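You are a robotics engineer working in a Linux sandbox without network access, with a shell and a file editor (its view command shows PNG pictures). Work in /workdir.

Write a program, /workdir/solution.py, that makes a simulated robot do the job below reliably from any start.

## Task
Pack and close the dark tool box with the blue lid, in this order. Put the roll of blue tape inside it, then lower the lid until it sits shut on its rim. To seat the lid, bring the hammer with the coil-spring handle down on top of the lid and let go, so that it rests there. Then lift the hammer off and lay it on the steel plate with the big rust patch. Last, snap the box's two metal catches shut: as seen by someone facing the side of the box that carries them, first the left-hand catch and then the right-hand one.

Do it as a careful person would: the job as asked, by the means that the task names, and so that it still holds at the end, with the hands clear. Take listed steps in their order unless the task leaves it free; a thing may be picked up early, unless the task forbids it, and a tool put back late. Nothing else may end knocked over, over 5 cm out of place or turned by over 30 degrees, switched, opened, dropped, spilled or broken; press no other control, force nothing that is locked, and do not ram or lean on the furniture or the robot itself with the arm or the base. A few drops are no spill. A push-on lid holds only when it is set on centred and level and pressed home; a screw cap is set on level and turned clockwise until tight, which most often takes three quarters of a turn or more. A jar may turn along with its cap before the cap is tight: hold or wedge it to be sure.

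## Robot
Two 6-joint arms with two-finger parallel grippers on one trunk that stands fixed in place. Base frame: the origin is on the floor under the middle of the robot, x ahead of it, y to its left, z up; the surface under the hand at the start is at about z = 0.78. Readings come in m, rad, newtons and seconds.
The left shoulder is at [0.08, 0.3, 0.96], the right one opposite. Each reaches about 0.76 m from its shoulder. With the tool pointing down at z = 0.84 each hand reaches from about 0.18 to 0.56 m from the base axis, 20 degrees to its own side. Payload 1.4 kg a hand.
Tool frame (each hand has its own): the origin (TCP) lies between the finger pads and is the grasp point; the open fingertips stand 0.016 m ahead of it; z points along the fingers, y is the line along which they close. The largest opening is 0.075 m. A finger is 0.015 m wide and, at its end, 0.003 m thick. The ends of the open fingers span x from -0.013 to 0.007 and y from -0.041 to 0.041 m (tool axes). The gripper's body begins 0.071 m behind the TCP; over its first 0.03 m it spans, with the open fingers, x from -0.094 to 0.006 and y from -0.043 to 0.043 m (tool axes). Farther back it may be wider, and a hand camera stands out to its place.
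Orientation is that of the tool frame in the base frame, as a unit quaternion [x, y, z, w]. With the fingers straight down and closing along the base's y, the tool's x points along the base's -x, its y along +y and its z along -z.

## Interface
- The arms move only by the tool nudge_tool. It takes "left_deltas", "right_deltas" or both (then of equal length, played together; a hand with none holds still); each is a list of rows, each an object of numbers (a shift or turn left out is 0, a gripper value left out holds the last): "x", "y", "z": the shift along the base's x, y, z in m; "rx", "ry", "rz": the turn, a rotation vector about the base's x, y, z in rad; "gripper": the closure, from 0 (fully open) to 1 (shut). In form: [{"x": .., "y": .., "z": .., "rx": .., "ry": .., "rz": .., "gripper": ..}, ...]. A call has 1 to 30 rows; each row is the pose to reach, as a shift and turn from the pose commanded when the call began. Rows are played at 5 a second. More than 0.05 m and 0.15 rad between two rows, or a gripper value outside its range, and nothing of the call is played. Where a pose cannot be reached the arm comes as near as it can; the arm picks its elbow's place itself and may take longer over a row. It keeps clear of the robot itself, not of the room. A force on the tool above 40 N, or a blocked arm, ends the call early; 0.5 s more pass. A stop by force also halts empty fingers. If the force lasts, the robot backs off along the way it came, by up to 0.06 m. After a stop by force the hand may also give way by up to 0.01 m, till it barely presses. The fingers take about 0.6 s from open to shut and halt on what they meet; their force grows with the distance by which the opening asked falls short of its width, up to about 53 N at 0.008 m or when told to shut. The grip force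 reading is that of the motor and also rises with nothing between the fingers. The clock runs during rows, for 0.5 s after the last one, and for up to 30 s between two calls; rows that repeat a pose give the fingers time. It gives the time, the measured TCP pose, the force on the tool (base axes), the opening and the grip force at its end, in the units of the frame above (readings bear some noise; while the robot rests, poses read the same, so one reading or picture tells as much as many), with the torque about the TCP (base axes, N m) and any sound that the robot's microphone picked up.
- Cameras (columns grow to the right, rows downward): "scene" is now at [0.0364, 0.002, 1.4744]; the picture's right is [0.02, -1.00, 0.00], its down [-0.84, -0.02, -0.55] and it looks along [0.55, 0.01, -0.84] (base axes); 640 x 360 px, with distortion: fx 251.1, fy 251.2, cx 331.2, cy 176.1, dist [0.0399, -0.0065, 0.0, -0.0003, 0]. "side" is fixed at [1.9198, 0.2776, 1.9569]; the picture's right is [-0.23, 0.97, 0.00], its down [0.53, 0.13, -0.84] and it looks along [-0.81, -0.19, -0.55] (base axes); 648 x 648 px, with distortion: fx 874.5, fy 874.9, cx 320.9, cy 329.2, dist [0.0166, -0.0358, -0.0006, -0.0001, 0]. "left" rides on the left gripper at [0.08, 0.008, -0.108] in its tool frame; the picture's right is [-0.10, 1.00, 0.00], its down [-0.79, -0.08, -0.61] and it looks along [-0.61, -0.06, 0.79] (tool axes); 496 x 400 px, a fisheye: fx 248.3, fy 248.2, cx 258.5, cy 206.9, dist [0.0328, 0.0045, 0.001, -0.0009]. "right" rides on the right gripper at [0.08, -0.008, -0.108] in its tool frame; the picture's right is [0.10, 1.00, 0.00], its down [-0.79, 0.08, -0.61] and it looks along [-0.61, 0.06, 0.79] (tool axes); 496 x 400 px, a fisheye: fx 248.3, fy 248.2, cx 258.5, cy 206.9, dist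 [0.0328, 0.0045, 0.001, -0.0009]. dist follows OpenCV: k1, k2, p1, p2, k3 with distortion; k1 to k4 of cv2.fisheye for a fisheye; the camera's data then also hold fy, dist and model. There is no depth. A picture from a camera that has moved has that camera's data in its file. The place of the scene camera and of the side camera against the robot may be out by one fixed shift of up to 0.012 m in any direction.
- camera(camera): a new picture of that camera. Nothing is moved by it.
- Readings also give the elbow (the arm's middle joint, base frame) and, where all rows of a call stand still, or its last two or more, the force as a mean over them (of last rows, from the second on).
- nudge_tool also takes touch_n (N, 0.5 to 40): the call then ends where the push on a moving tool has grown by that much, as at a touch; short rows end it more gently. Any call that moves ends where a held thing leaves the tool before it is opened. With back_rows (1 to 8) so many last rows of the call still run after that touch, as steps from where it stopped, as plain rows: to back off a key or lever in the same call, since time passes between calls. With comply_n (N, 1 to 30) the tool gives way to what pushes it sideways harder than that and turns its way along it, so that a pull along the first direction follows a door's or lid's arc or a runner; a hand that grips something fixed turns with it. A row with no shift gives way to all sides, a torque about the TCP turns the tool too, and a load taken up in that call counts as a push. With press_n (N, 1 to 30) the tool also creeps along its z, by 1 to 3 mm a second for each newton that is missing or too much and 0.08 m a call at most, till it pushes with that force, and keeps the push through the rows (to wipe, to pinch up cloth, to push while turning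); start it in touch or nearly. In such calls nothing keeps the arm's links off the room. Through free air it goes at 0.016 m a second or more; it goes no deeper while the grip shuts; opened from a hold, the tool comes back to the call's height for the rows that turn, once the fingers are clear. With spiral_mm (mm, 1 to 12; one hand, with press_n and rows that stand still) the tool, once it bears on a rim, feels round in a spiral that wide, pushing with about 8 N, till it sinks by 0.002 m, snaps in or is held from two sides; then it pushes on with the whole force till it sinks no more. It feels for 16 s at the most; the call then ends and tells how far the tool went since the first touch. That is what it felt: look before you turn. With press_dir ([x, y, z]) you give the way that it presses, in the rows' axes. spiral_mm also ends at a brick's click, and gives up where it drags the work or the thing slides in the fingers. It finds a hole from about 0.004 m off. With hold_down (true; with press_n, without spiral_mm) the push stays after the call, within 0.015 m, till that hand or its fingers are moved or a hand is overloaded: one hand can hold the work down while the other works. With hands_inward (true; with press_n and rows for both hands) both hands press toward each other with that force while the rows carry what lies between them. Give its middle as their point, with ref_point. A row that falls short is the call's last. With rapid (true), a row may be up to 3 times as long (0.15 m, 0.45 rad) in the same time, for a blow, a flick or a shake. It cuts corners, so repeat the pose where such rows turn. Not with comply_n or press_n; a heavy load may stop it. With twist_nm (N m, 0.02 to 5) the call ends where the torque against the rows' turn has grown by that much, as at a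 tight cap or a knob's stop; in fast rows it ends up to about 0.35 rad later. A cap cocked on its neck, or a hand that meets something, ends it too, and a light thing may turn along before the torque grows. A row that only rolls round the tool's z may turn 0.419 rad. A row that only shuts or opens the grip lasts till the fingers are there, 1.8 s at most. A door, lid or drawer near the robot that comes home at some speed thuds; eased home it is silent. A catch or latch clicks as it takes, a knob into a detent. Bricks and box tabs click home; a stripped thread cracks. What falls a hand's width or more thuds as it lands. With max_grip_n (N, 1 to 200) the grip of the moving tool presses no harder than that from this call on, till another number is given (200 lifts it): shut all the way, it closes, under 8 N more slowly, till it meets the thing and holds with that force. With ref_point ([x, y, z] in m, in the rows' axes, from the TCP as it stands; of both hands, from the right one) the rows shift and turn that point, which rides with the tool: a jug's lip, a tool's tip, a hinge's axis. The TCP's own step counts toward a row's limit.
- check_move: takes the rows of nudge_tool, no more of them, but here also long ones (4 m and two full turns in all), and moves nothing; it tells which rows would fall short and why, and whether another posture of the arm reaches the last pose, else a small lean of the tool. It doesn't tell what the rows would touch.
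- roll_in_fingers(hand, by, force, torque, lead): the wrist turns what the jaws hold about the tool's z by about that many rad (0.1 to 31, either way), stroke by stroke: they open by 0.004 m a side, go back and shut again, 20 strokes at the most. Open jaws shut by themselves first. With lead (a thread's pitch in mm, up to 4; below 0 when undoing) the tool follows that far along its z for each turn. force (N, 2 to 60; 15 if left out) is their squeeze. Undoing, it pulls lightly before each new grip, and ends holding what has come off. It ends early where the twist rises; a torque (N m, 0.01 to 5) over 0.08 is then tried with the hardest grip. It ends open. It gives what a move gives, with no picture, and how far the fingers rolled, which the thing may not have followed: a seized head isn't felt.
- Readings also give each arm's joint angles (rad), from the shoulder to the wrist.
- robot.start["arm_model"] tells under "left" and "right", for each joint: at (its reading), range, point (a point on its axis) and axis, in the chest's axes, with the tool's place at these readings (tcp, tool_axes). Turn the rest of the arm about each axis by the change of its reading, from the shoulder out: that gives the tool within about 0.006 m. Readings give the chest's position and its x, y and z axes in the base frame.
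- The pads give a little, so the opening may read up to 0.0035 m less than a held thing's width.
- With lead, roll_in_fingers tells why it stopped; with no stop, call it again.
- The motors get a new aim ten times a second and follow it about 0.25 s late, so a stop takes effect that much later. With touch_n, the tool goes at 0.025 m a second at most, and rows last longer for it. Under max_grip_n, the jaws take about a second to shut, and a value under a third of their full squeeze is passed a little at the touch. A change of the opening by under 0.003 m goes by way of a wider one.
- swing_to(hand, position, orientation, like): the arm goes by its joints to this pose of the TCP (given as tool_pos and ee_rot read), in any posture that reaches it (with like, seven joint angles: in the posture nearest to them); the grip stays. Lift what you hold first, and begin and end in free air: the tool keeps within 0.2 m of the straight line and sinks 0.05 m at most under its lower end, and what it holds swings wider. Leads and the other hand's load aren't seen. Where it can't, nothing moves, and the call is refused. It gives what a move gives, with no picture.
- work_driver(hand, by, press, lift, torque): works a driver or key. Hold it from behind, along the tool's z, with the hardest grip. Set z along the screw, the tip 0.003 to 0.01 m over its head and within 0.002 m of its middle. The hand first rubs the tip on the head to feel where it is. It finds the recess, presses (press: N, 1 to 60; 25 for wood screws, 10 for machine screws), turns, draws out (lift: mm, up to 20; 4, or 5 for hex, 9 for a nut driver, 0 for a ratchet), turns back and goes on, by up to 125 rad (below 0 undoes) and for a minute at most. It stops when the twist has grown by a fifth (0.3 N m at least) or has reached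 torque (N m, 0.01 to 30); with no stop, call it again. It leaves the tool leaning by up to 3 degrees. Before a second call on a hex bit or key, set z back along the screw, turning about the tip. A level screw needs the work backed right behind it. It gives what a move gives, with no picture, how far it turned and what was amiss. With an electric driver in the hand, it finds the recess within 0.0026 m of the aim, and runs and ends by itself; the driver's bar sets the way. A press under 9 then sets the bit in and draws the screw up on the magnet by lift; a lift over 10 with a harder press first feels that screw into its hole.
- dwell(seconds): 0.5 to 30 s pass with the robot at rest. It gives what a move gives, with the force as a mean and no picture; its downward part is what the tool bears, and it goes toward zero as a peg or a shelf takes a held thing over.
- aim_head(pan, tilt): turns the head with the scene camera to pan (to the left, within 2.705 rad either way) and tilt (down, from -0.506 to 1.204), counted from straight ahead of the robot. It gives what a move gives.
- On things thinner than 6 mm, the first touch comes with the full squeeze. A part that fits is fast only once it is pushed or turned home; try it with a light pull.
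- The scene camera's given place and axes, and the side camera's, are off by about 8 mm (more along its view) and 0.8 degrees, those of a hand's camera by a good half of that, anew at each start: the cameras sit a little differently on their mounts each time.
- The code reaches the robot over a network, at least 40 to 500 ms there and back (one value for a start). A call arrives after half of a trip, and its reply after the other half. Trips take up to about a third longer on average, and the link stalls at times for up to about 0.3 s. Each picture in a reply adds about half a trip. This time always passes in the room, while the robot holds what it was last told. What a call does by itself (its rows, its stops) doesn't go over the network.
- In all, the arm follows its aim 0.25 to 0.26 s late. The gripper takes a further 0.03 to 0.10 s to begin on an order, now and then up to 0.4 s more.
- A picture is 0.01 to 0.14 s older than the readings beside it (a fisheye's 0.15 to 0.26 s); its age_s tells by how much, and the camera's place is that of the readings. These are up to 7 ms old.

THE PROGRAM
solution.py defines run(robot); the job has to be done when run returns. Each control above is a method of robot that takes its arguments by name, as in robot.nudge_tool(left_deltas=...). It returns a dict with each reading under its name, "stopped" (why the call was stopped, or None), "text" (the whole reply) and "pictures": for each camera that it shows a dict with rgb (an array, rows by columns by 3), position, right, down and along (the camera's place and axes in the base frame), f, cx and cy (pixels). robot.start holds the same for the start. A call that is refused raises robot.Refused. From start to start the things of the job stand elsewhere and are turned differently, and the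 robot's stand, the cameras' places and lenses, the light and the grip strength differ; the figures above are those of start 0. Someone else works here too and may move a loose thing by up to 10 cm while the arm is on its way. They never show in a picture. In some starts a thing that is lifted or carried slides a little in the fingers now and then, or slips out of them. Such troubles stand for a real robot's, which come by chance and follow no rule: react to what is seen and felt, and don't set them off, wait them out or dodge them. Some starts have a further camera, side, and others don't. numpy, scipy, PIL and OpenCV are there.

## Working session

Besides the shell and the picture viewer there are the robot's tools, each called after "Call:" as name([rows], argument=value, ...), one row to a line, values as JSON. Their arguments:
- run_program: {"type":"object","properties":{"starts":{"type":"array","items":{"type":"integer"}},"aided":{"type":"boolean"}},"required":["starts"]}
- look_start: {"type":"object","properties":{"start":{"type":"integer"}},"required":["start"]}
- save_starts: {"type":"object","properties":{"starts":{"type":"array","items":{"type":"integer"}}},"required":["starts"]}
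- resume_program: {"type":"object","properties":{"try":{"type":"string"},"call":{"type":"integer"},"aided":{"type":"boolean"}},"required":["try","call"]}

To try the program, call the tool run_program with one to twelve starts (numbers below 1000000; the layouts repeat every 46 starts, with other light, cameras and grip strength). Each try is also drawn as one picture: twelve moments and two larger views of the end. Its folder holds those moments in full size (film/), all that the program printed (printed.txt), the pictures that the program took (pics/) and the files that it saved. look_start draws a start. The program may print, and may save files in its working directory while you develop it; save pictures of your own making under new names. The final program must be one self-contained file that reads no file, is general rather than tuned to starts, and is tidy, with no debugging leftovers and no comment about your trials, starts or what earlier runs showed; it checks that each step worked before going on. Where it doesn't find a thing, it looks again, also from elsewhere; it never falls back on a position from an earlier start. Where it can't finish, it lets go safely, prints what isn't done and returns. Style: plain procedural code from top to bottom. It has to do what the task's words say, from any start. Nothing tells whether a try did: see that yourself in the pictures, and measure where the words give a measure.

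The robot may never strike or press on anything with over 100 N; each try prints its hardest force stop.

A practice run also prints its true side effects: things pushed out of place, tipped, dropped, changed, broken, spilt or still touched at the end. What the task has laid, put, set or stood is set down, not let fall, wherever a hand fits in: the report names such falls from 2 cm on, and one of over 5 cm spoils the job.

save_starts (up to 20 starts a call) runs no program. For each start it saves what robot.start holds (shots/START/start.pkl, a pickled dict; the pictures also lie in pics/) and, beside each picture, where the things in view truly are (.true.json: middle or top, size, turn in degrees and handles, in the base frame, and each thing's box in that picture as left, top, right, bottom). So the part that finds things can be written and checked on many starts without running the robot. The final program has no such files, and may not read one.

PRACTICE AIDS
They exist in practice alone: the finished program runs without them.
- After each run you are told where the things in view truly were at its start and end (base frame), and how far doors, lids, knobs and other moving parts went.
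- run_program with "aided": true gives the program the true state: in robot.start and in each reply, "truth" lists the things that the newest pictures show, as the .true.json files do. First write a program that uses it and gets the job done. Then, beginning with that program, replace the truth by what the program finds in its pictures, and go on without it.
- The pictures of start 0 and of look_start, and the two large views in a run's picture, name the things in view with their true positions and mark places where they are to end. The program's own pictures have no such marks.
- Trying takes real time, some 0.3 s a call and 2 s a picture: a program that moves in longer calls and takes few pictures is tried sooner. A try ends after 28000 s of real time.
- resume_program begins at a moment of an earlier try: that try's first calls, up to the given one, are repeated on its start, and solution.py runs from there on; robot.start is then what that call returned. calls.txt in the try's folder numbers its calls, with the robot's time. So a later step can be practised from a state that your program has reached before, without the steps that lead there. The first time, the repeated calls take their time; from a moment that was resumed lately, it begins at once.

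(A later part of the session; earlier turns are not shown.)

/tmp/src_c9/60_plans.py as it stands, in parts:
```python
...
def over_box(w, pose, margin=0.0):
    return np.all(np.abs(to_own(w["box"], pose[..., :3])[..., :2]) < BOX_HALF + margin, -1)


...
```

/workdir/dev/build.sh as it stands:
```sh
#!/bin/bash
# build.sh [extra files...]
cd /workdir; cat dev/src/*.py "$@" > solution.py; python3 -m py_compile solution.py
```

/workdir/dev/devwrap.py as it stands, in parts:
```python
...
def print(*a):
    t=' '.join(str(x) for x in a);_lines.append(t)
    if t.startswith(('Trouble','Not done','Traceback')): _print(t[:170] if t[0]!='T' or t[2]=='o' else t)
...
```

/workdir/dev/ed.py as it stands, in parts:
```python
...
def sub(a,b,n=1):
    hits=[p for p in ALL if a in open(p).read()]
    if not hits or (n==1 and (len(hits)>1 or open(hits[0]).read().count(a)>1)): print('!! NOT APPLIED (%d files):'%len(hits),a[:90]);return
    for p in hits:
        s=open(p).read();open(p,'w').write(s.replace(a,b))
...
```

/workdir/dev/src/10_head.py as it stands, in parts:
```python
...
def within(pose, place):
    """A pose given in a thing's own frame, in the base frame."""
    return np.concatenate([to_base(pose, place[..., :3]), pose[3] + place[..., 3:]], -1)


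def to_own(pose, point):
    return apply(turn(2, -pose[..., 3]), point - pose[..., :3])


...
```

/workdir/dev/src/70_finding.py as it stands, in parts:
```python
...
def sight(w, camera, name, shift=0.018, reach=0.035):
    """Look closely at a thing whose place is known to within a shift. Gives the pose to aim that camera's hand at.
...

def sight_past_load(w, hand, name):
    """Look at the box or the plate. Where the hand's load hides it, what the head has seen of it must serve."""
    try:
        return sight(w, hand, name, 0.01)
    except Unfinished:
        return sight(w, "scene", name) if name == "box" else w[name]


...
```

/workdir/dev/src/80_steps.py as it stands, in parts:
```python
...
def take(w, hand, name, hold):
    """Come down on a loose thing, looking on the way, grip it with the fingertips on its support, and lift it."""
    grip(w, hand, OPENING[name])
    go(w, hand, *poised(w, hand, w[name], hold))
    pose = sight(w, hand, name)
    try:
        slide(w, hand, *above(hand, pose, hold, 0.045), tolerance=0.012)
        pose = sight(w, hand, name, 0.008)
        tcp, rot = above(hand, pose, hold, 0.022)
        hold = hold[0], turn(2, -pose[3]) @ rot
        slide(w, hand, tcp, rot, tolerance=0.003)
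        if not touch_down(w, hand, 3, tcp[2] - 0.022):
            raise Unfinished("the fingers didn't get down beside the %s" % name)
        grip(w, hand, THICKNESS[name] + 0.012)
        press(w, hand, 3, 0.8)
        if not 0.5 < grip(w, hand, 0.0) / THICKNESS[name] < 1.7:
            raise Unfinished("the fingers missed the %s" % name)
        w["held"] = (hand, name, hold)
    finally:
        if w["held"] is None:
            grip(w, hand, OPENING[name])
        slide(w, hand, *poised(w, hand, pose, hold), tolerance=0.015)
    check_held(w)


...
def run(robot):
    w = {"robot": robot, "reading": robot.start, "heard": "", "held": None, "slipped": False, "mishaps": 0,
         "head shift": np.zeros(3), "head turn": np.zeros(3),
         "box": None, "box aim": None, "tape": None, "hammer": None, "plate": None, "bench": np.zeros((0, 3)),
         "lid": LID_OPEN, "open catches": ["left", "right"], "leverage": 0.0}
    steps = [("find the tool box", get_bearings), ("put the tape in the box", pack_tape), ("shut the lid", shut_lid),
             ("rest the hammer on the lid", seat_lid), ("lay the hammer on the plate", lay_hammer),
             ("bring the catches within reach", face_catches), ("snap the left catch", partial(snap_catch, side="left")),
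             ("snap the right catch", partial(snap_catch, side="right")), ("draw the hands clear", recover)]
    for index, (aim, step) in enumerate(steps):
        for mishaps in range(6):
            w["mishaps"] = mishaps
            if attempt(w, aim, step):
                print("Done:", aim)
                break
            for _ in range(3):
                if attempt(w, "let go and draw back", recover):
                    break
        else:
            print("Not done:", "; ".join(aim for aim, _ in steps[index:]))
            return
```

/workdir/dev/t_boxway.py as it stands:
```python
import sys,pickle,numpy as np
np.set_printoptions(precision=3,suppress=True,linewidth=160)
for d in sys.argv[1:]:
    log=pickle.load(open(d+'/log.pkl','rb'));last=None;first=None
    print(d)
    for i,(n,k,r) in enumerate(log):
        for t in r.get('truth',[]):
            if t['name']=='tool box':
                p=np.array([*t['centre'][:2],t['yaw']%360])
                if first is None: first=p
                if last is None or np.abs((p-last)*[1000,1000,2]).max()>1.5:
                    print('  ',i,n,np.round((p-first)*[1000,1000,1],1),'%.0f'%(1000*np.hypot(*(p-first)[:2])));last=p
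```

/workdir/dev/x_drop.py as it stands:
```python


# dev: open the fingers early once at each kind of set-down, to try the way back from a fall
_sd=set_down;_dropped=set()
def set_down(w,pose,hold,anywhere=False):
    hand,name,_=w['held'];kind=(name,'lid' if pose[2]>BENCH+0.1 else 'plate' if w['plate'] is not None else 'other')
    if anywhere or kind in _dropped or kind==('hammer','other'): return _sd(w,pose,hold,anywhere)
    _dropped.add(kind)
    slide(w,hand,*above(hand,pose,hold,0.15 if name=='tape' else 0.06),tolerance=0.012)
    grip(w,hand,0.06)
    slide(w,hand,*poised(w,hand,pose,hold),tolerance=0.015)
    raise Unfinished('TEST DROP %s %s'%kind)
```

Call:
run_program(starts=[397,278,182,100], aided=true)

```text
start 397: the program ran to its end; ended at 601 s after 279 calls; force stops 0; side effects: masking tape was dropped, not set down; chipping hammer was dropped, not set down; masking tape was let fall 15 cm into its place; chipping hammer was let fall 5 cm into its place; picture: runs/021_start397/film.png
truly, at the start (base frame, m): masking tape middle [0.308, 0.072, 0.792], turned -47.0 degrees; tool box middle [0.654, 0.052, 0.841], turned 160.0 degrees; tool box lid middle [0.593, -0.112, 0.998], turned to 105.0 degrees (shut 0.0, open 105.0); chipping hammer middle [0.455, 0.354, 0.794], turned -20.0 degrees; rusty base plate middle [0.453, -0.232, 0.784], turned -103.0 degrees; left tool box catch middle [0.804, 0.134, 0.879], turned to 90.0 degrees (shut 0.0, open 90.0); right tool box catch middle [0.594, 0.212, 0.879], turned to 90.0 degrees (shut 0.0, open 90.0); tube offcut middle [0.51, -0.47, 0.792], turned 110.0 degrees; tube offcut middle [0.595, -0.45, 0.792], turned -170.0 degrees; tube offcut middle [0.55, -0.535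, 0.792], turned 150.0 degrees; fine grinding disc middle [0.498, 0.57, 0.789], turned 120.0 degrees; small bolt middle [0.374, 0.65, 0.784], turned 90.0 degrees; small bolt middle [0.414, 0.65, 0.784], turned 90.0 degrees; offcut tin middle [0.55, -0.67, 0.835], turned 90.0 degrees; coarse grinding disc middle [0.807, 0.333, 0.797], turned -171.0 degrees; wire brush middle [0.65, 0.6, 0.8], turned 90.0 degrees
truly, at the end (base frame, m): masking tape middle [0.671, 0.046, 0.796], turned 60.0 degrees; tool box middle [0.67, 0.042, 0.841], turned 178.0 degrees; tool box lid middle [0.67, 0.044, 0.947], turned to -0.0 degrees (shut 0.0, open 105.0); chipping hammer middle [0.444, -0.255, 0.8], turned 83.0 degrees; rusty base plate middle [0.453, -0.232, 0.784], turned -103.0 degrees; left tool box catch middle [0.786, 0.152, 0.901], turned to 0.0 degrees (shut 0.0, open 90.0); right tool box catch middle [0.562, 0.16, 0.901], turned to 0.0 degrees (shut 0.0, open 90.0); vice jaw middle [0.198, -0.71, 0.85], slid to -0.0 (shut 0.0, open 0.08); vice screw bar middle [0.123, -0.71, 0.826], turned to -0.0 degrees (shut 0.0, open 200.0); small bolt middle [0.374, 0.65, 0.784], turned 90.0 degrees; socket switch middle [0.274, 0.795, 0.834], turned to 10.0 degrees (shut -10.0, open 10.0); small bolt middle [0.414, 0.65, 0.784], turned 90.0 degrees; tube offcut middle [0.51, -0.47, 0.792], turned 110.0 degrees; fine grinding disc middle [0.498, 0.57, 0.789], turned 120.0 degrees; grinder plug middle [0.275, 0.88, 0.842], turned 90.0 degrees; tube offcut middle [0.55, -0.535, 0.792], turned 150.0 degrees
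truly, parts that move: tool box lid turns from 0 (shut) to 105 (open) degrees: 105 at the start, -0 to 105 on the way, -0 at the end; left tool box catch turns from 0 (shut) to 90 (open) degrees: 90 at the start, 0 to 90 on the way, 0 at the end; right tool box catch turns from 0 (shut) to 90 (open) degrees: 90 at the start, -0 to 90 on the way, 0 at the end; socket switch turns from -10 (shut) to 10 (open) degrees: 10 at the start, 10 to 10 on the way, 10 at the end; vice jaw slides from 0 (shut) to 80 (open) mm: -0 at the start, -0 to -0 on the way, -0 at the end; spindle lock button slides from 0 (shut) to 4 (open) mm: -0 at the start, -0 to -0 on the way, -0 at the end; grinder switch slides from 0 (shut) to 10 (open) mm: -0 at the start, -0 to -0 on the way, -0 at the end; vice screw bar turns from 0 (shut) to 200 (open) degrees: -0 at the start, -0 to -0 on the way, -0 at the end
Trouble, trying to put the tape in the box: the tape isn't where it was
Trouble, trying to put the tape in the box: TEST DROP tape other
Trouble, trying to put the tape in the box: the box isn't where it was
Trouble, trying to rest the hammer on the lid: TEST DROP hammer lid
Trouble, trying to lay the hammer on the plate: TEST DROP hammer plate
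Trouble, trying to bring the catches within reach: the box isn't where it was

start 278: the program ran to its end; ended at 656 s after 273 calls; force stops 0; side effects: chipping hammer was dropped, not set down; masking tape was dropped, not set down; masking tape was let fall 14 cm into its place; chipping hammer was let fall 7 cm into its place; picture: runs/021_start278/film.png
truly, at the start (base frame, m): masking tape middle [0.344, 0.015, 0.792], turned -102.0 degrees; tool box middle [0.643, -0.091, 0.841], turned 168.0 degrees; tool box lid middle [0.605, -0.261, 0.998], turned to 105.0 degrees (shut 0.0, open 105.0); chipping hammer middle [0.457, 0.253, 0.794], turned -19.0 degrees; rusty base plate middle [0.513, -0.391, 0.784], turned -152.0 degrees; left tool box catch middle [0.78, 0.011, 0.879], turned to 90.0 degrees (shut 0.0, open 90.0); right tool box catch middle [0.562, 0.06, 0.879], turned to 90.0 degrees (shut 0.0, open 90.0); fine grinding disc middle [0.498, 0.47, 0.789], turned 120.0 degrees; small bolt middle [0.374, 0.55, 0.784], turned 90.0 degrees; small bolt middle [0.414, 0.55, 0.784], turned 90.0 degrees; tube offcut middle [0.51, -0.57, 0.792], turned 110.0 degrees; wire brush middle [0.65, 0.5, 0.8], turned 90.0 degrees; fibre sanding disc middle [0.518, 0.631, 0.782], turned 120.0 degrees; fibre sanding disc middle [0.509, 0.641, 0.784], turned 160.0 degrees; tube offcut middle [0.595, -0.55, 0.792], turned -170.0 degrees; flat file middle [0.73, 0.508, 0.789], turned 90.0 degrees
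truly, at the end (base frame, m): masking tape middle [0.654, -0.09, 0.796], turned -172.0 degrees; tool box middle [0.647, -0.088, 0.841], turned 179.0 degrees; tool box lid middle [0.647, -0.086, 0.947], turned to -0.0 degrees (shut 0.0, open 105.0); chipping hammer middle [0.54, -0.38, 0.801], turned -143.0 degrees; rusty base plate middle [0.513, -0.391, 0.784], turned -152.0 degrees; left tool box catch middle [0.76, 0.025, 0.901], turned to 0.0 degrees (shut 0.0, open 90.0); right tool box catch middle [0.536, 0.028, 0.901], turned to 0.0 degrees (shut 0.0, open 90.0); socket switch middle [0.274, 0.695, 0.834], turned to 10.0 degrees (shut -10.0, open 10.0); small bolt middle [0.374, 0.55, 0.784], turned 90.0 degrees; small bolt middle [0.414, 0.55, 0.784], turned 90.0 degrees; vice jaw middle [0.198, -0.81, 0.85], slid to -0.0 (shut 0.0, open 0.08); vice screw bar middle [0.123, -0.81, 0.826], turned to -0.0 degrees (shut 0.0, open 200.0); fine grinding disc middle [0.498, 0.47, 0.789], turned 120.0 degrees; tube offcut middle [0.51, -0.57, 0.792], turned 110.0 degrees; fibre sanding disc middle [0.509, 0.641, 0.784], turned 160.0 degrees; fibre sanding disc middle [0.518, 0.631, 0.782], turned 120.0 degrees
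truly, parts that move: tool box lid turns from 0 (shut) to 105 (open) degrees: 105 at the start, -0 to 105 on the way, -0 at the end; left tool box catch turns from 0 (shut) to 90 (open) degrees: 90 at the start, -0 to 90 on the way, 0 at the end; right tool box catch turns from 0 (shut) to 90 (open) degrees: 90 at the start, -0 to 90 on the way, 0 at the end; socket switch turns from -10 (shut) to 10 (open) degrees: 10 at the start, 10 to 10 on the way, 10 at the end; vice jaw slides from 0 (shut) to 80 (open) mm: -0 at the start, -0 to -0 on the way, -0 at the end; vice screw bar turns from 0 (shut) to 200 (open) degrees: -0 at the start, -0 to -0 on the way, -0 at the end; spindle lock button slides from 0 (shut) to 4 (open) mm: -0 at the start, -0 to -0 on the way, -0 at the end; grinder switch slides from 0 (shut) to 10 (open) mm: -0 at the start, -0 to -0 on the way, -0 at the end
Trouble, trying to put the tape in the box: TEST DROP tape other
Trouble, trying to put the tape in the box: the tape isn't where it was
Trouble, trying to put the tape in the box: the tape isn't where it was
Trouble, trying to put the tape in the box: the tape isn't where it was
Trouble, trying to put the tape in the box: the tape isn't where it was
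Trouble, trying to rest the hammer on the lid: TEST DROP hammer lid
Trouble, trying to lay the hammer on the plate: TEST DROP hammer plate

start 182: the program ran to its end; ended at 461 s after 223 calls; force stops 0; side effects: masking tape was dropped, not set down; chipping hammer was dropped, not set down; masking tape was let fall 14 cm into its place; chipping hammer was let fall 6 cm into its place; picture: runs/021_start182/film.png
truly, at the start (base frame, m): masking tape middle [0.342, 0.1, 0.792], turned 90.0 degrees; tool box middle [0.549, -0.07, 0.841], turned 180.0 degrees; tool box lid middle [0.549, -0.245, 0.998], turned to 105.0 degrees (shut 0.0, open 105.0); chipping hammer middle [0.577, 0.201, 0.794], turned -137.0 degrees; rusty base plate middle [0.518, -0.288, 0.784], turned 33.0 degrees; left tool box catch middle [0.661, 0.06, 0.879], turned to 90.0 degrees (shut 0.0, open 90.0); right tool box catch middle [0.437, 0.06, 0.879], turned to 90.0 degrees (shut 0.0, open 90.0); small bolt middle [0.474, 0.55, 0.784], turned 90.0 degrees; fine grinding disc middle [0.598, 0.47, 0.789], turned 120.0 degrees; small bolt middle [0.514, 0.55, 0.784], turned 90.0 degrees; tube offcut middle [0.695, -0.55, 0.792], turned -170.0 degrees; fibre sanding disc middle [0.618, 0.631, 0.782], turned 120.0 degrees; fibre sanding disc middle [0.609, 0.641, 0.784], turned 160.0 degrees; vice jaw middle [0.298, -0.81, 0.85], slid to -0.0 (shut 0.0, open 0.08); wire brush middle [0.75, 0.5, 0.8], turned 90.0 degrees; vice screw bar middle [0.223, -0.81, 0.826], turned to -0.0 degrees (shut 0.0, open 200.0)
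truly, at the end (base frame, m): masking tape middle [0.533, -0.095, 0.796], turned 33.0 degrees; tool box middle [0.548, -0.072, 0.841], turned 180.0 degrees; tool box lid middle [0.548, -0.07, 0.947], turned to -0.0 degrees (shut 0.0, open 105.0); chipping hammer middle [0.542, -0.285, 0.8], turned -174.0 degrees; rusty base plate middle [0.518, -0.288, 0.784], turned 33.0 degrees; left tool box catch middle [0.66, 0.042, 0.901], turned to 0.0 degrees (shut 0.0, open 90.0); right tool box catch middle [0.436, 0.042, 0.901], turned to 0.0 degrees (shut 0.0, open 90.0); socket switch middle [0.374, 0.695, 0.834], turned to 10.0 degrees (shut -10.0, open 10.0); small bolt middle [0.474, 0.55, 0.784], turned 90.0 degrees; vice jaw middle [0.298, -0.81, 0.85], slid to -0.0 (shut 0.0, open 0.08); vice screw bar middle [0.223, -0.81, 0.826], turned to -0.0 degrees (shut 0.0, open 200.0); small bolt middle [0.514, 0.55, 0.784], turned 90.0 degrees; fine grinding disc middle [0.598, 0.47, 0.789], turned 120.0 degrees
truly, parts that move: tool box lid turns from 0 (shut) to 105 (open) degrees: 105 at the start, -0 to 105 on the way, -0 at the end; left tool box catch turns from 0 (shut) to 90 (open) degrees: 90 at the start, -0 to 90 on the way, 0 at the end; right tool box catch turns from 0 (shut) to 90 (open) degrees: 90 at the start, -0 to 90 on the way, 0 at the end; vice jaw slides from 0 (shut) to 80 (open) mm: -0 at the start, -0 to -0 on the way, -0 at the end; vice screw bar turns from 0 (shut) to 200 (open) degrees: -0 at the start, -0 to -0 on the way, -0 at the end; socket switch turns from -10 (shut) to 10 (open) degrees: 10 at the start, 10 to 10 on the way, 10 at the end
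Trouble, trying to put the tape in the box: TEST DROP tape other
Trouble, trying to rest the hammer on the lid: TEST DROP hammer lid
Trouble, trying to lay the hammer on the plate: TEST DROP hammer plate

start 100: the program ran to its end; ended at 467 s after 221 calls; force stops 0; side effects: masking tape was dropped, not set down; chipping hammer was dropped, not set down; masking tape was let fall 14 cm into its place; chipping hammer was let fall 7 cm into its place; picture: runs/021_start100/film.png
truly, at the start (base frame, m): masking tape middle [0.401, 0.227, 0.792], turned -155.0 degrees; tool box middle [0.574, -0.02, 0.841], turned 180.0 degrees; tool box lid middle [0.574, -0.195, 0.998], turned to 105.0 degrees (shut 0.0, open 105.0); chipping hammer middle [0.617, 0.25, 0.794], turned -98.0 degrees; rusty base plate middle [0.494, -0.305, 0.784], turned 168.0 degrees; left tool box catch middle [0.686, 0.11, 0.879], turned to 90.0 degrees (shut 0.0, open 90.0); right tool box catch middle [0.462, 0.11, 0.879], turned to 90.0 degrees (shut 0.0, open 90.0); fine grinding disc middle [0.498, 0.52, 0.789], turned 120.0 degrees; tube offcut middle [0.51, -0.52, 0.792], turned 110.0 degrees; tube offcut middle [0.595, -0.5, 0.792], turned -170.0 degrees; small bolt middle [0.414, 0.6, 0.784], turned 90.0 degrees; small bolt middle [0.374, 0.6, 0.784], turned 90.0 degrees; tube offcut middle [0.55, -0.585, 0.792], turned 150.0 degrees; wire brush middle [0.65, 0.55, 0.8], turned 90.0 degrees; fibre sanding disc middle [0.518, 0.681, 0.782], turned 120.0 degrees; coarse grinding disc middle [0.807, 0.283, 0.797], turned -171.0 degrees
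truly, at the end (base frame, m): masking tape middle [0.57, -0.037, 0.796], turned -146.0 degrees; tool box middle [0.574, -0.02, 0.841], turned -180.0 degrees; tool box lid middle [0.574, -0.018, 0.947], turned to -0.0 degrees (shut 0.0, open 105.0); chipping hammer middle [0.521, -0.316, 0.8], turned 174.0 degrees; rusty base plate middle [0.494, -0.305, 0.784], turned 168.0 degrees; left tool box catch middle [0.686, 0.094, 0.901], turned to 0.0 degrees (shut 0.0, open 90.0); right tool box catch middle [0.462, 0.094, 0.901], turned to 0.0 degrees (shut 0.0, open 90.0); small bolt middle [0.374, 0.6, 0.784], turned 90.0 degrees; socket switch middle [0.274, 0.745, 0.834], turned to 10.0 degrees (shut -10.0, open 10.0); vice jaw middle [0.198, -0.76, 0.85], slid to -0.0 (shut 0.0, open 0.08); small bolt middle [0.414, 0.6, 0.784], turned 90.0 degrees; vice screw bar middle [0.123, -0.76, 0.826], turned to -0.0 degrees (shut 0.0, open 200.0); fine grinding disc middle [0.498, 0.52, 0.789], turned 120.0 degrees; tube offcut middle [0.51, -0.52, 0.792], turned 110.0 degrees; tube offcut middle [0.55, -0.585, 0.792], turned 150.0 degrees; fibre sanding disc middle [0.509, 0.691, 0.784], turned 160.0 degrees
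truly, parts that move: tool box lid turns from 0 (shut) to 105 (open) degrees: 105 at the start, -0 to 105 on the way, -0 at the end; left tool box catch turns from 0 (shut) to 90 (open) degrees: 90 at the start, -0 to 90 on the way, 0 at the end; right tool box catch turns from 0 (shut) to 90 (open) degrees: 90 at the start, -0 to 90 on the way, 0 at the end; socket switch turns from -10 (shut) to 10 (open) degrees: 10 at the start, 10 to 10 on the way, 10 at the end; vice jaw slides from 0 (shut) to 80 (open) mm: -0 at the start, -0 to -0 on the way, -0 at the end; vice screw bar turns from 0 (shut) to 200 (open) degrees: -0 at the start, -0 to -0 on the way, -0 at the end; spindle lock button slides from 0 (shut) to 4 (open) mm: -0 at the start, -0 to -0 on the way, -0 at the end; grinder switch slides from 0 (shut) to 10 (open) mm: -0 at the start, -0 to -0 on the way, -0 at the end
Trouble, trying to put the tape in the box: TEST DROP tape other
Trouble, trying to rest the hammer on the lid: TEST DROP hammer lid
Trouble, trying to lay the hammer on the plate: TEST DROP hammer plate
```

```bash
cd /workdir && sed -n '/Done: find/,/Done: put/p' runs/021_start278/dev.txt | cut -c1-200; echo;  sed -n '/Done: find/,/Done: put/p;/Done: lay/,$p' runs/021_start397/dev.txt | cut -c1-200; sed -n '/Done: lay/,$p' runs/021_start278/dev.txt | cut -c1-200; python3 dev/t_boxway.py runs/021_start397 runs/021_start278; python3 - <<'EOF'
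import pickle,numpy as np
log=pickle.load(open('/workdir/runs/019_start351/log.pkl','rb'))
for i in range(121,128):
    n,k,r=log[i];print(i,n,r.get('time'),np.round(r['right_tool_pos'],3),[(np.round(t['centre'],3)) for t in r.get('truth',[]) if 'hammer' in t['name']],r.get('heard'))
EOF
```

```text
Done: find the tool box
   #8 t18 find_box [0.93] err [ 5  3  0 -1] lid 1.83
   #9 t18 find tape [1.0, 0.15] err [-2 -1  0  0] 
   plan_tape 4s 0.89 right hold [-0.047  0.005  0.017] [ 0.078  0.692 -0.718] place [-0.008 -0.005  0.004 -1.333]
   #12 t33 sight right tape [0.98] err [ 3 -1 -8  0] 
   #14 t35 sight right tape 0.008 [1.0] err [ 2 -1 -9  0] 
   #17 t41 touch 3 calls 2 moved [  3.   4. -18.] z 0.7927 above 4
   #20 t45 shut right 0.0195
   #24 t54 sight right box 0.01 [0.99] err [11 -5 -7 -2] lid 1.83
Trouble, trying to put the tape in the box: TEST DROP tape other
   #28 t60 shut right 0.0002
   #30 t68 find_box [0.93] err [5 3 0 0] lid 1.83
   #31 t68 find tape [0.36, 0.97, 0.04] err [0 2 4 0] 
   plan_tape 4s 1.00 right hold [-0.002  0.047  0.017] [ 0.717  0.033 -0.697] place [-0.006 -0.004  0.004  0.126]
   #34 t82 sight right tape [0.0] FAILED 
Trouble, trying to put the tape in the box: the tape isn't where it was
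   #36 t90 find_box [0.93] err [5 3 0 0] lid 1.83
   #37 t90 find tape [0.36, 0.98, 0.98] err [2 4 4 0] 
   plan_tape 2s 1.05 right hold [-0.003  0.047  0.017] [ 0.716  0.05  -0.697] place [-0.006 -0.004  0.004  0.101]
   #40 t102 sight right tape [0.0] FAILED 
Trouble, trying to put the tape in the box: the tape isn't where it was
   #42 t109 find_box [0.93] err [5 2 0 0] lid 1.83
   #43 t109 find tape [0.37, 0.97, 0.98] err [1 3 4 0] 
   plan_tape 2s 1.01 right hold [-0.003  0.047  0.017] [ 0.716  0.042 -0.697] place [-0.006 -0.005  0.004  0.114]
   #46 t120 sight right tape [0.0] FAILED 
Trouble, trying to put the tape in the box: the tape isn't where it was
   #48 t127 find_box [0.92] err [5 2 0 0] lid 1.83
   #49 t127 find tape [0.36, 0.98, 0.97] err [0 2 4 0] 
   plan_tape 2s 0.98 right hold [-0.004  0.047  0.017] [ 0.715  0.057 -0.697] place [-0.006 -0.006  0.004  0.09 ]
   #52 t137 sight right tape [0.0] FAILED 
Trouble, trying to put the tape in the box: the tape isn't where it was
   #54 t145 find_box [0.93] err [5 3 0 0] lid 1.83
   #55 t145 find tape [0.37, 0.98, 0.98] err [2 4 4 0] 
Done: put the tape in the box

Done: find the tool box
   #8 t18 find_box [0.89] err [10 -5  0  0] lid 1.83
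   #9 t18 find tape [1.0, 0.22] err [ 4 -7  0  0] 
   plan_tape 4s 0.65 left hold [-0.045 -0.014  0.017] [ 0.184 -0.596 -0.781] place [-0.017  0.003  0.004  0.56 ]
   #12 t29 sight left tape [0.97] err [  6   1 -16   0] 
   #14 t31 sight left tape 0.008 [1.0, 1.0] FAILED 
Trouble, trying to put the tape in the box: the tape isn't where it was
   #18 t39 find_box [0.89] err [10 -4  0  0] lid 1.83
   #19 t39 find tape [1.0, 0.22, 0.24] err [ 5 -8  0  0] 
   plan_tape 4s 0.65 left hold [-0.034  0.033  0.017] [-0.431 -0.446 -0.784] place [-0.017  0.004  0.004  1.633]
   #22 t52 sight left tape [1.0] err [-2  5 -9  0] 
   #24 t54 sight left tape 0.008 [1.0] err [-1  5 -8  0] 
   #28 t61 touch 3 calls 2 moved [  3.  -3. -11.] z 0.7989 above 10
   #31 t65 shut left 0.0179
   #34 t72 sight left box 0.01 [0.92] err [ 15  -4 -15  -1] lid 1.83
Trouble, trying to put the tape in the box: TEST DROP tape other
   #38 t78 shut left 0.0001
   #40 t85 find_box [0.89] err [10 -5  0  0] lid 1.83
   #41 t85 find tape [0.32, 0.98, 0.03] err [ 6 -3  4  0] 
   plan_tape 3s 0.85 left hold [-0.013  0.045  0.017] [ 0.683  0.2   -0.702] place [-0.012 -0.     0.004  0.411]
   #44 t96 sight left tape [0.97] err [ 4  4 -5  0] 
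   #46 t98 sight left tape 0.008 [1.0, 1.0] err [ 16  11 -12   0] 
   #49 t104 touch 3 calls 2 moved [  6.  -3. -18.] z 0.7902 above 5
   #52 t108 shut left 0.0206
   #56 t113 sight left box 0.01 [0.96] err [ 15   6 -16  -1] lid 1.83
   #61 t123 touch 7 calls 2 moved [  9.  -3. -21.] z 0.7902 above 5
   #65 t128 sight left box [0.82, 0.84] FAILED lid 1.83
Trouble, trying to put the tape in the box: the box isn't where it was
   #67 t134 find_box [0.89] err [11 -5  0  0] lid 1.83
   #68 t134 find tape [0.33, 0.99, 0.98] err [ 5 -2  4  0] 
Done: put the tape in the box
Done: lay the hammer on the plate
   #195 t434 find_box [0.95] err [ 8 -3  0  1] lid 0.00
   plan_push 1s 4.90 [-0.012 -0.298  0.139  0.53 ]
   plan_push 0s 2.81 [-0.012 -0.322  0.226  0.384]
   plan_push 0s 1.44 [-0.012 -0.719  0.086  1.01 ]
   plan_push 0s 0.54 [-0.005 -0.811  0.123  1.213]
   plan_push 0s 0.34 [ 0.    -0.89   0.162  1.226]
   plan_push 0s 0.29 [ 0.    -1.034  0.231  1.571]
   #196 t453 shut right 0.0
   #198 t459 sight right box [0.83, 0.73] FAILED lid 0.00
   #198 t459 push calls 3 heard  end None stroke y -0.104
Trouble, trying to bring the catches within reach: the box isn't where it was
   #200 t466 find_box [0.95] err [10 -3  0  1] lid 0.00
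   plan_push 0s 0.29 [ 0.    -1.031  0.228  1.571]
   #201 t468 shut right 0.0
   #203 t474 sight right box [0.79, 0.79] err [ 0 22 21 -2] lid 0.00
   plan_push 0s 0.19 [ 0.    -1.133  0.198  1.571]
   #220 t499 push calls 20 heard  end True stroke y -0.104
   #222 t505 find_box [0.93] err [ 8 -3  0  0] lid 0.00
   plan_push 0s 0.18 [ 0.    -0.991  0.35  -1.571]
   #223 t508 shut left 0.0
   #225 t511 sight left box [0.77] err [19 -8  3  0] lid 0.00
   plan_push 0s 0.17 [-0.    -0.978  0.35  -1.571]
   #240 t533 push calls 18 heard  end True stroke y 0.104
   #242 t537 find_box [0.92] err [ 6 -2  0  0] lid 0.00
Done: bring the catches within reach
   #243 t537 find_box [0.92] err [ 6 -3  0  0] lid 0.00
   plan_push 0s 0.39 [ 0.    -0.859  0.148  1.214]
   #244 t540 shut left 0.0
   #246 t546 sight left box [0.89] err [ 17  -9 -10  -1] lid 0.00
   plan_push 0s 0.67 [-0.01  -0.811  0.155  1.248]
   #259  click
   #260 t567 push calls 17 heard click end False stroke y 0.139
Done: snap the left catch
   #261 t567 find_box [0.92] err [ 6 -3  0  0] lid 0.00
   plan_push 0s 0.11 [-0.    -1.212  0.35  -1.571]
   #262 t569 shut left 0.0
   #264 t576 sight left box [0.81] err [17 -8 -3  0] lid 0.00
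   plan_push 0s 0.12 [ 0.    -1.182  0.35  -1.571]
   #276  click
   #278 t597 push calls 17 heard click end False stroke y 0.139
Done: snap the right catch
Done: draw the hands clear
Done: lay the hammer on the plate
   #203 t504 find_box [0.92] err [3 4 0 1] lid 0.00
   plan_push 0s 1.43 [-0.012 -0.738  0.087  1.008]
   plan_push 0s 0.43 [ 0.    -0.85   0.126  1.194]
   plan_push 0s 0.30 [ 0.    -0.973  0.152  1.571]
   plan_push 0s 0.29 [ 0.    -1.074  0.157  1.29 ]
   #204 t522 shut right 0.0001
   #206 t527 sight right box [0.79] err [11  8 -4  1] lid 0.00
   plan_push 0s 0.34 [ 0.    -1.041  0.166  1.295]
   #218 t546 push calls 15 heard  end True stroke y -0.104
   #220 t552 find_box [0.86] err [2 3 0 0] lid 0.00
   plan_push 0s 0.11 [-0.    -1.232  0.34   1.218]
   #221 t556 shut left 0.0001
   #223 t564 sight left box [0.9] err [ 0 -2  0  0] lid 0.00
   plan_push 0s 0.11 [-0.    -1.238  0.35   1.214]
   #233 t579 push calls 13 heard  end True stroke y 0.104
   #235 t588 find_box [0.85] err [0 6 0 1] lid 0.00
Done: bring the catches within reach
   #236 t588 find_box [0.85] err [0 6 0 1] lid 0.00
   plan_push 0s 0.25 [ 0.    -0.997  0.19   1.571]
   #237 t591 shut left 0.0001
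   #239 t597 sight left box [0.93] err [-1 -3 -2  0] lid 0.00
   plan_push 1s 0.28 [ 0.    -0.981  0.18   1.571]
   #253  click
   #254 t621 push calls 18 heard click end False stroke y 0.139
Done: snap the left catch
   #255 t621 find_box [0.84] err [0 5 0 1] lid 0.00
   plan_push 0s 0.09 [ 0.    -1.359  0.35  -1.571]
   #256 t623 shut left 0.0001
   #258 t631 sight left box [0.85] err [ 4 -3  1  1] lid 0.00
   plan_push 0s 0.09 [ 0.    -1.36   0.35  -1.571]
   #271  click
   #272 t652 push calls 17 heard click end False stroke y 0.139
Done: snap the right catch
Done: draw the hands clear
runs/021_start397
   0 start [0. 0. 0.] 0
   78 nudge_tool [-10. -11.  -2.] 15
   79 nudge_tool [-1. -3. -4.] 3
   211 nudge_tool [ 2.  0. -3.] 2
   212 nudge_tool [ 3.  2. -2.] 4
   213 nudge_tool [ 5.  5. -1.] 7
   215 nudge_tool [ 5. 11.  0.] 12
   216 nudge_tool [ 5. 22.  3.] 23
   217 nudge_tool [ 5. 29.  5.] 29
   218 nudge_tool [ 7. 38.  7.] 39
   232 nudge_tool [ 7. 36.  7.] 37
   233 nudge_tool [ 8. 30.  9.] 31
   234 nudge_tool [ 9. 23. 10.] 25
   235 nudge_tool [ 9. 11. 13.] 14
   236 nudge_tool [12.  2. 15.] 12
   237 nudge_tool [14. -6. 17.] 15
   238 nudge_tool [ 16. -10.  18.] 19
runs/021_start278
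   0 start [0. 0. 0.] 0
   26 nudge_tool [ 0.  0. -1.] 0
   61 nudge_tool [1. 1. 0.] 1
   64 nudge_tool [3. 2. 0.] 4
   213 nudge_tool [5. 3. 1.] 6
   215 nudge_tool [6. 7. 2.] 9
   216 nudge_tool [ 0. 24.  6.] 24
   230 nudge_tool [ 2. 18.  7.] 18
   231 nudge_tool [ 3. 12.  9.] 12
   232 nudge_tool [ 3.  4. 11.] 5
121 nudge_tool 326.5 [0.565 0.019 0.99 ] [array([ 0.604, -0.004,  0.973])] None
122 nudge_tool 327.9 [0.566 0.021 0.991] [array([ 0.604, -0.004,  0.973])] None
123 nudge_tool 329.8 [0.555 0.012 0.995] [array([ 0.592, -0.013,  0.974])] None
124 nudge_tool 331.6 [0.563 0.017 1.04 ] [array([ 0.602, -0.006,  1.015])] None
125 nudge_tool 334.2 [ 0.575 -0.034  1.079] [array([ 0.618, -0.009,  0.973])] None
126 nudge_tool 335.3 [ 0.575 -0.033  1.079] [array([ 0.618, -0.009,  0.973])] None
127 nudge_tool 339.8 [ 0.217 -0.516  1.016] [array([ 0.618, -0.009,  0.973])] None
```

```bash
cd /workdir && cat > /tmp/e5.py <<'EOF'
exec(open('/workdir/dev/ed.py').read())
sub('''def sight_past_load(w, hand, name):''','''def sight_from_above(w, hand, name):
    """Look down at a loose thing. In the box the hand itself may hide it; it is then placed by the box."""
    if not over_box(w, w[name]) or w["lid"] == 0:
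        return sight(w, hand, name)
    place = np.r_[to_own(w["box"], w[name][:3]), w[name][3] - w["box"][3]]
    return within(sight(w, hand, "box"), place)


def sight_past_load(w, hand, name):''')
sub('''    pose = sight(w, hand, name)
    try:''','''    pose = sight_from_above(w, hand, name)
    try:''')
sub('''             ("bring the catches within reach", face_catches), ("snap the left catch", partial(snap_catch, side="left")),
             ("snap the right catch", partial(snap_catch, side="right")), ("draw the hands clear", recover)]''',
'''             ("get at the catches", face_catches), ("snap the left catch", partial(snap_catch, side="left")),
             ("snap the right catch", partial(snap_catch, side="right")), ("draw the hands clear", recover)]''')
EOF
python3 /tmp/e5.py; cat > dev/t_carry.py <<'EOF'
import sys,pickle,numpy as np
for d in sys.argv[1:]:
    try: log=pickle.load(open(d+'/log.pkl','rb'))
    except Exception: continue
    edge=None;held={'left':False,'right':False};rows=[];prev=log[0][2]
    for n,k,r in log:
        for t in r.get('truth',[]):
            if t['name']=='socket switch': edge=t['centre'][0]
    for i,(n,k,r) in enumerate(log):
        if n=='nudge_tool':
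            for h in held:
                if h+'_deltas' in k and 0.006<r[h+'_width']<0.022 and r[h+'_finger_force']>30 and prev[h+'_finger_force']>30:
                    p=np.array(prev[h+'_tool_pos'])+np.array([[q.get(a,0) for a in 'xyz'] for q in k[h+'_deltas']])
                    rows.append((p[:,0].min(),p[:,2].max(),r[h+'_width']))
        if 'left_tool_pos' in r: prev=r
    rows=np.array(rows)
    if edge and len(rows):
        t=rows[rows[:,2]>0.014];h=rows[rows[:,2]<=0.014]
        print(d[5:],'tape x-sw %.0f'%((t[:,0].min()-edge)*1000),'zmax %.2f'%t[:,1].max(),'| hammer x-sw %.0f'%((h[:,0].min()-edge)*1000),'zmax %.2f'%h[:,1].max())
EOF
python3 dev/t_carry.py runs/01[5689]_* | column -c 200
```

```text
bash: column: command not found
Exception ignored on flushing sys.stdout:
BrokenPipeError: [Errno 32] Broken pipe
```

```bash
cd /workdir && python3 dev/t_carry.py runs/01[5689]_* | paste - - ; python3 - <<'EOF'
import json,glob
f=sorted(glob.glob('/workdir/shots/0/pics/*side*.true.json'))
print(f)
d=json.load(open(f[0]))
for t in (d if isinstance(d,list) else d.get('things',d)):
    print(t.get('name'),t.get('centre'),t.get('size'))
EOF
```

```text
015_start140 tape x-sw 24 zmax 1.02 | hammer x-sw 33 zmax 1.06	015_start167 tape x-sw -8 zmax 1.01 | hammer x-sw 21 zmax 1.06
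015_start181 tape x-sw -25 zmax 1.00 | hammer x-sw 57 zmax 1.06	015_start213 tape x-sw -17 zmax 0.99 | hammer x-sw 10 zmax 1.07
015_start25 tape x-sw -6 zmax 1.00 | hammer x-sw 45 zmax 1.07	015_start27 tape x-sw 26 zmax 1.01 | hammer x-sw 141 zmax 1.09
015_start28 tape x-sw 12 zmax 1.00 | hammer x-sw 60 zmax 1.09	015_start30 tape x-sw 24 zmax 1.00 | hammer x-sw 50 zmax 1.08
015_start31 tape x-sw 8 zmax 1.01 | hammer x-sw 259 zmax 1.08	015_start32 tape x-sw 72 zmax 0.99 | hammer x-sw 189 zmax 1.06
016_start181 tape x-sw -27 zmax 0.99 | hammer x-sw 60 zmax 1.06	016_start31 tape x-sw -2 zmax 0.98 | hammer x-sw 240 zmax 1.09
016_start32 tape x-sw 16 zmax 1.03 | hammer x-sw 206 zmax 1.08	016_start33 tape x-sw -25 zmax 1.00 | hammer x-sw 44 zmax 1.07
016_start34 tape x-sw -50 zmax 1.00 | hammer x-sw 66 zmax 1.10	016_start35 tape x-sw 116 zmax 0.99 | hammer x-sw 132 zmax 1.10
016_start37 tape x-sw 90 zmax 1.00 | hammer x-sw 238 zmax 1.10	016_start38 tape x-sw -72 zmax 1.00 | hammer x-sw 60 zmax 1.07
016_start39 tape x-sw -15 zmax 1.00 | hammer x-sw 13 zmax 1.07	016_start41 tape x-sw -45 zmax 1.00 | hammer x-sw 58 zmax 1.10
018_start186 tape x-sw 27 zmax 1.01 | hammer x-sw 42 zmax 1.06	018_start259 tape x-sw 13 zmax 0.98 | hammer x-sw 31 zmax 1.06
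018_start42 tape x-sw -67 zmax 1.01 | hammer x-sw 105 zmax 1.09	018_start44 tape x-sw -81 zmax 1.01 | hammer x-sw 94 zmax 1.09
018_start45 tape x-sw -19 zmax 1.00 | hammer x-sw 91 zmax 1.07	018_start90 tape x-sw -86 zmax 1.01 | hammer x-sw 99 zmax 1.09
019_start136 tape x-sw -73 zmax 1.01 | hammer x-sw 99 zmax 1.09	019_start227 tape x-sw -23 zmax 0.99 | hammer x-sw 46 zmax 1.06
019_start232 tape x-sw 21 zmax 1.01 | hammer x-sw 86 zmax 1.07	019_start305 tape x-sw -14 zmax 0.99 | hammer x-sw 14 zmax 1.06
019_start351 tape x-sw -12 zmax 0.99 | hammer x-sw 14 zmax 1.06	019_start57 tape x-sw -11 zmax 1.01 | hammer x-sw 130 zmax 1.08
['/workdir/shots/0/pics/000_side.true.json']
masking tape [0.413, 0.156, 0.792] [0.112, 0.112, 0.025]
tool box [0.569, -0.06, 0.841] [0.4, 0.208, 0.123]
tool box lid [0.581, -0.234, 0.998] None
chipping hammer [0.652, 0.27, 0.794] [0.284, 0.132, 0.029]
rusty base plate [0.611, -0.36, 0.784] [0.16, 0.12, 0.008]
left tool box catch [0.672, 0.077, 0.879] None
right tool box catch [0.449, 0.062, 0.879] None
small bolt [0.474, 0.55, 0.784] [0.011, 0.01, 0.029]
fine grinding disc [0.598, 0.47, 0.789] [0.115, 0.115, 0.018]
small bolt [0.514, 0.55, 0.784] [0.011, 0.01, 0.029]
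tube offcut [0.61, -0.57, 0.792] [0.035, 0.025, 0.025]
tube offcut [0.695, -0.55, 0.792] [0.045, 0.025, 0.025]
tube offcut [0.65, -0.635, 0.792] [0.028, 0.025, 0.025]
fibre sanding disc [0.618, 0.631, 0.782] [0.125, 0.125, 0.002]
vice jaw [0.298, -0.81, 0.85] None
fibre sanding disc [0.609, 0.641, 0.784] [0.125, 0.125, 0.002]
```

View /workdir/runs/021_start397/film.png

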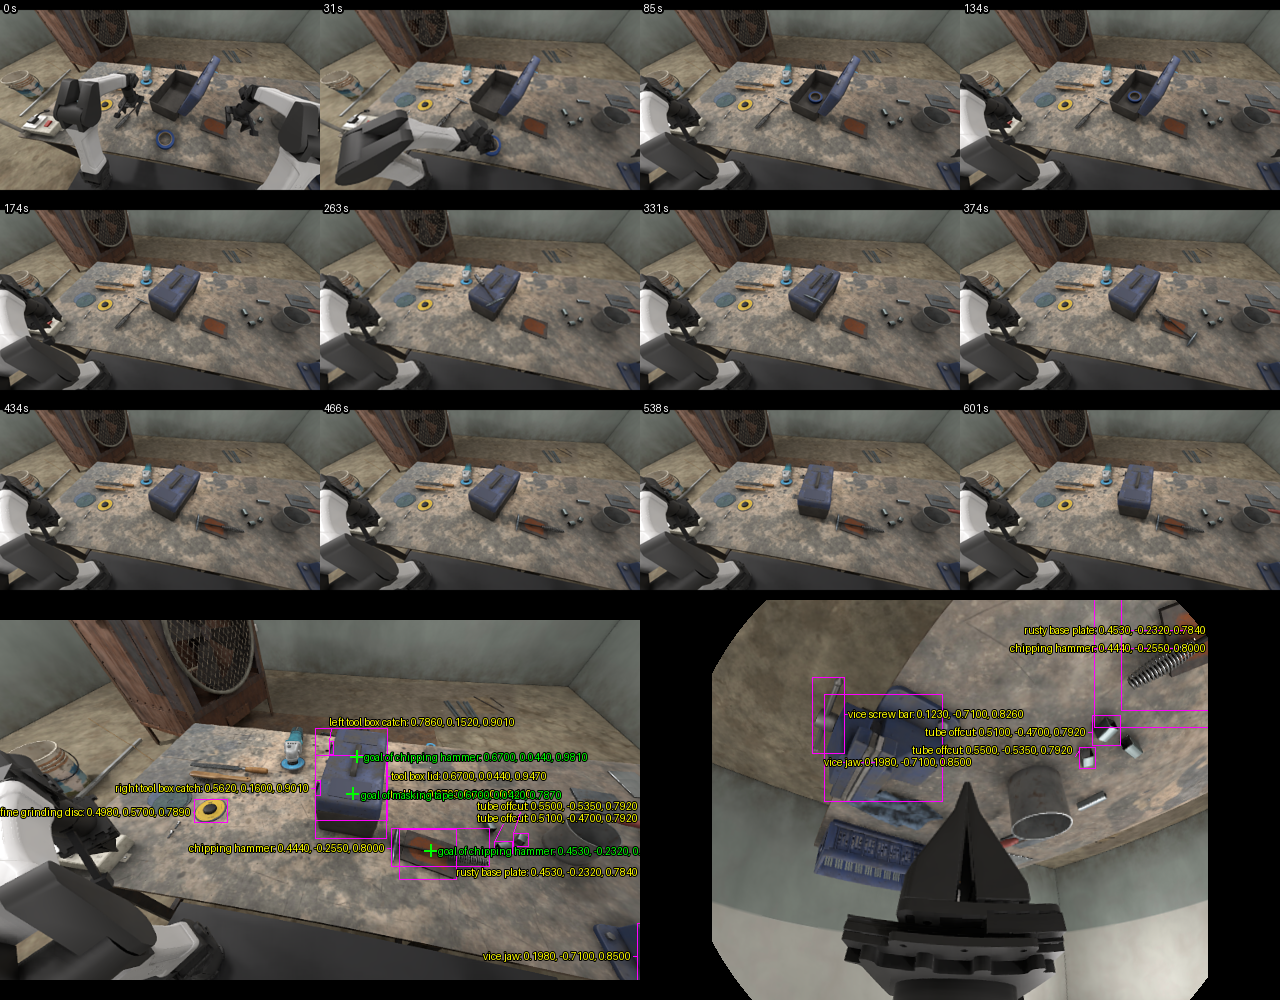

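```bash
cd /workdir && sed -i "s/if anywhere or kind in _dropped or kind==('hammer','other')/if anywhere or kind in _dropped or name=='hammer'/" dev/x_drop.py && dev/build.sh dev/devwrap.py dev/x_drop.py; awk 'length>120' dev/src/*.py
```

```text
(no output)
```

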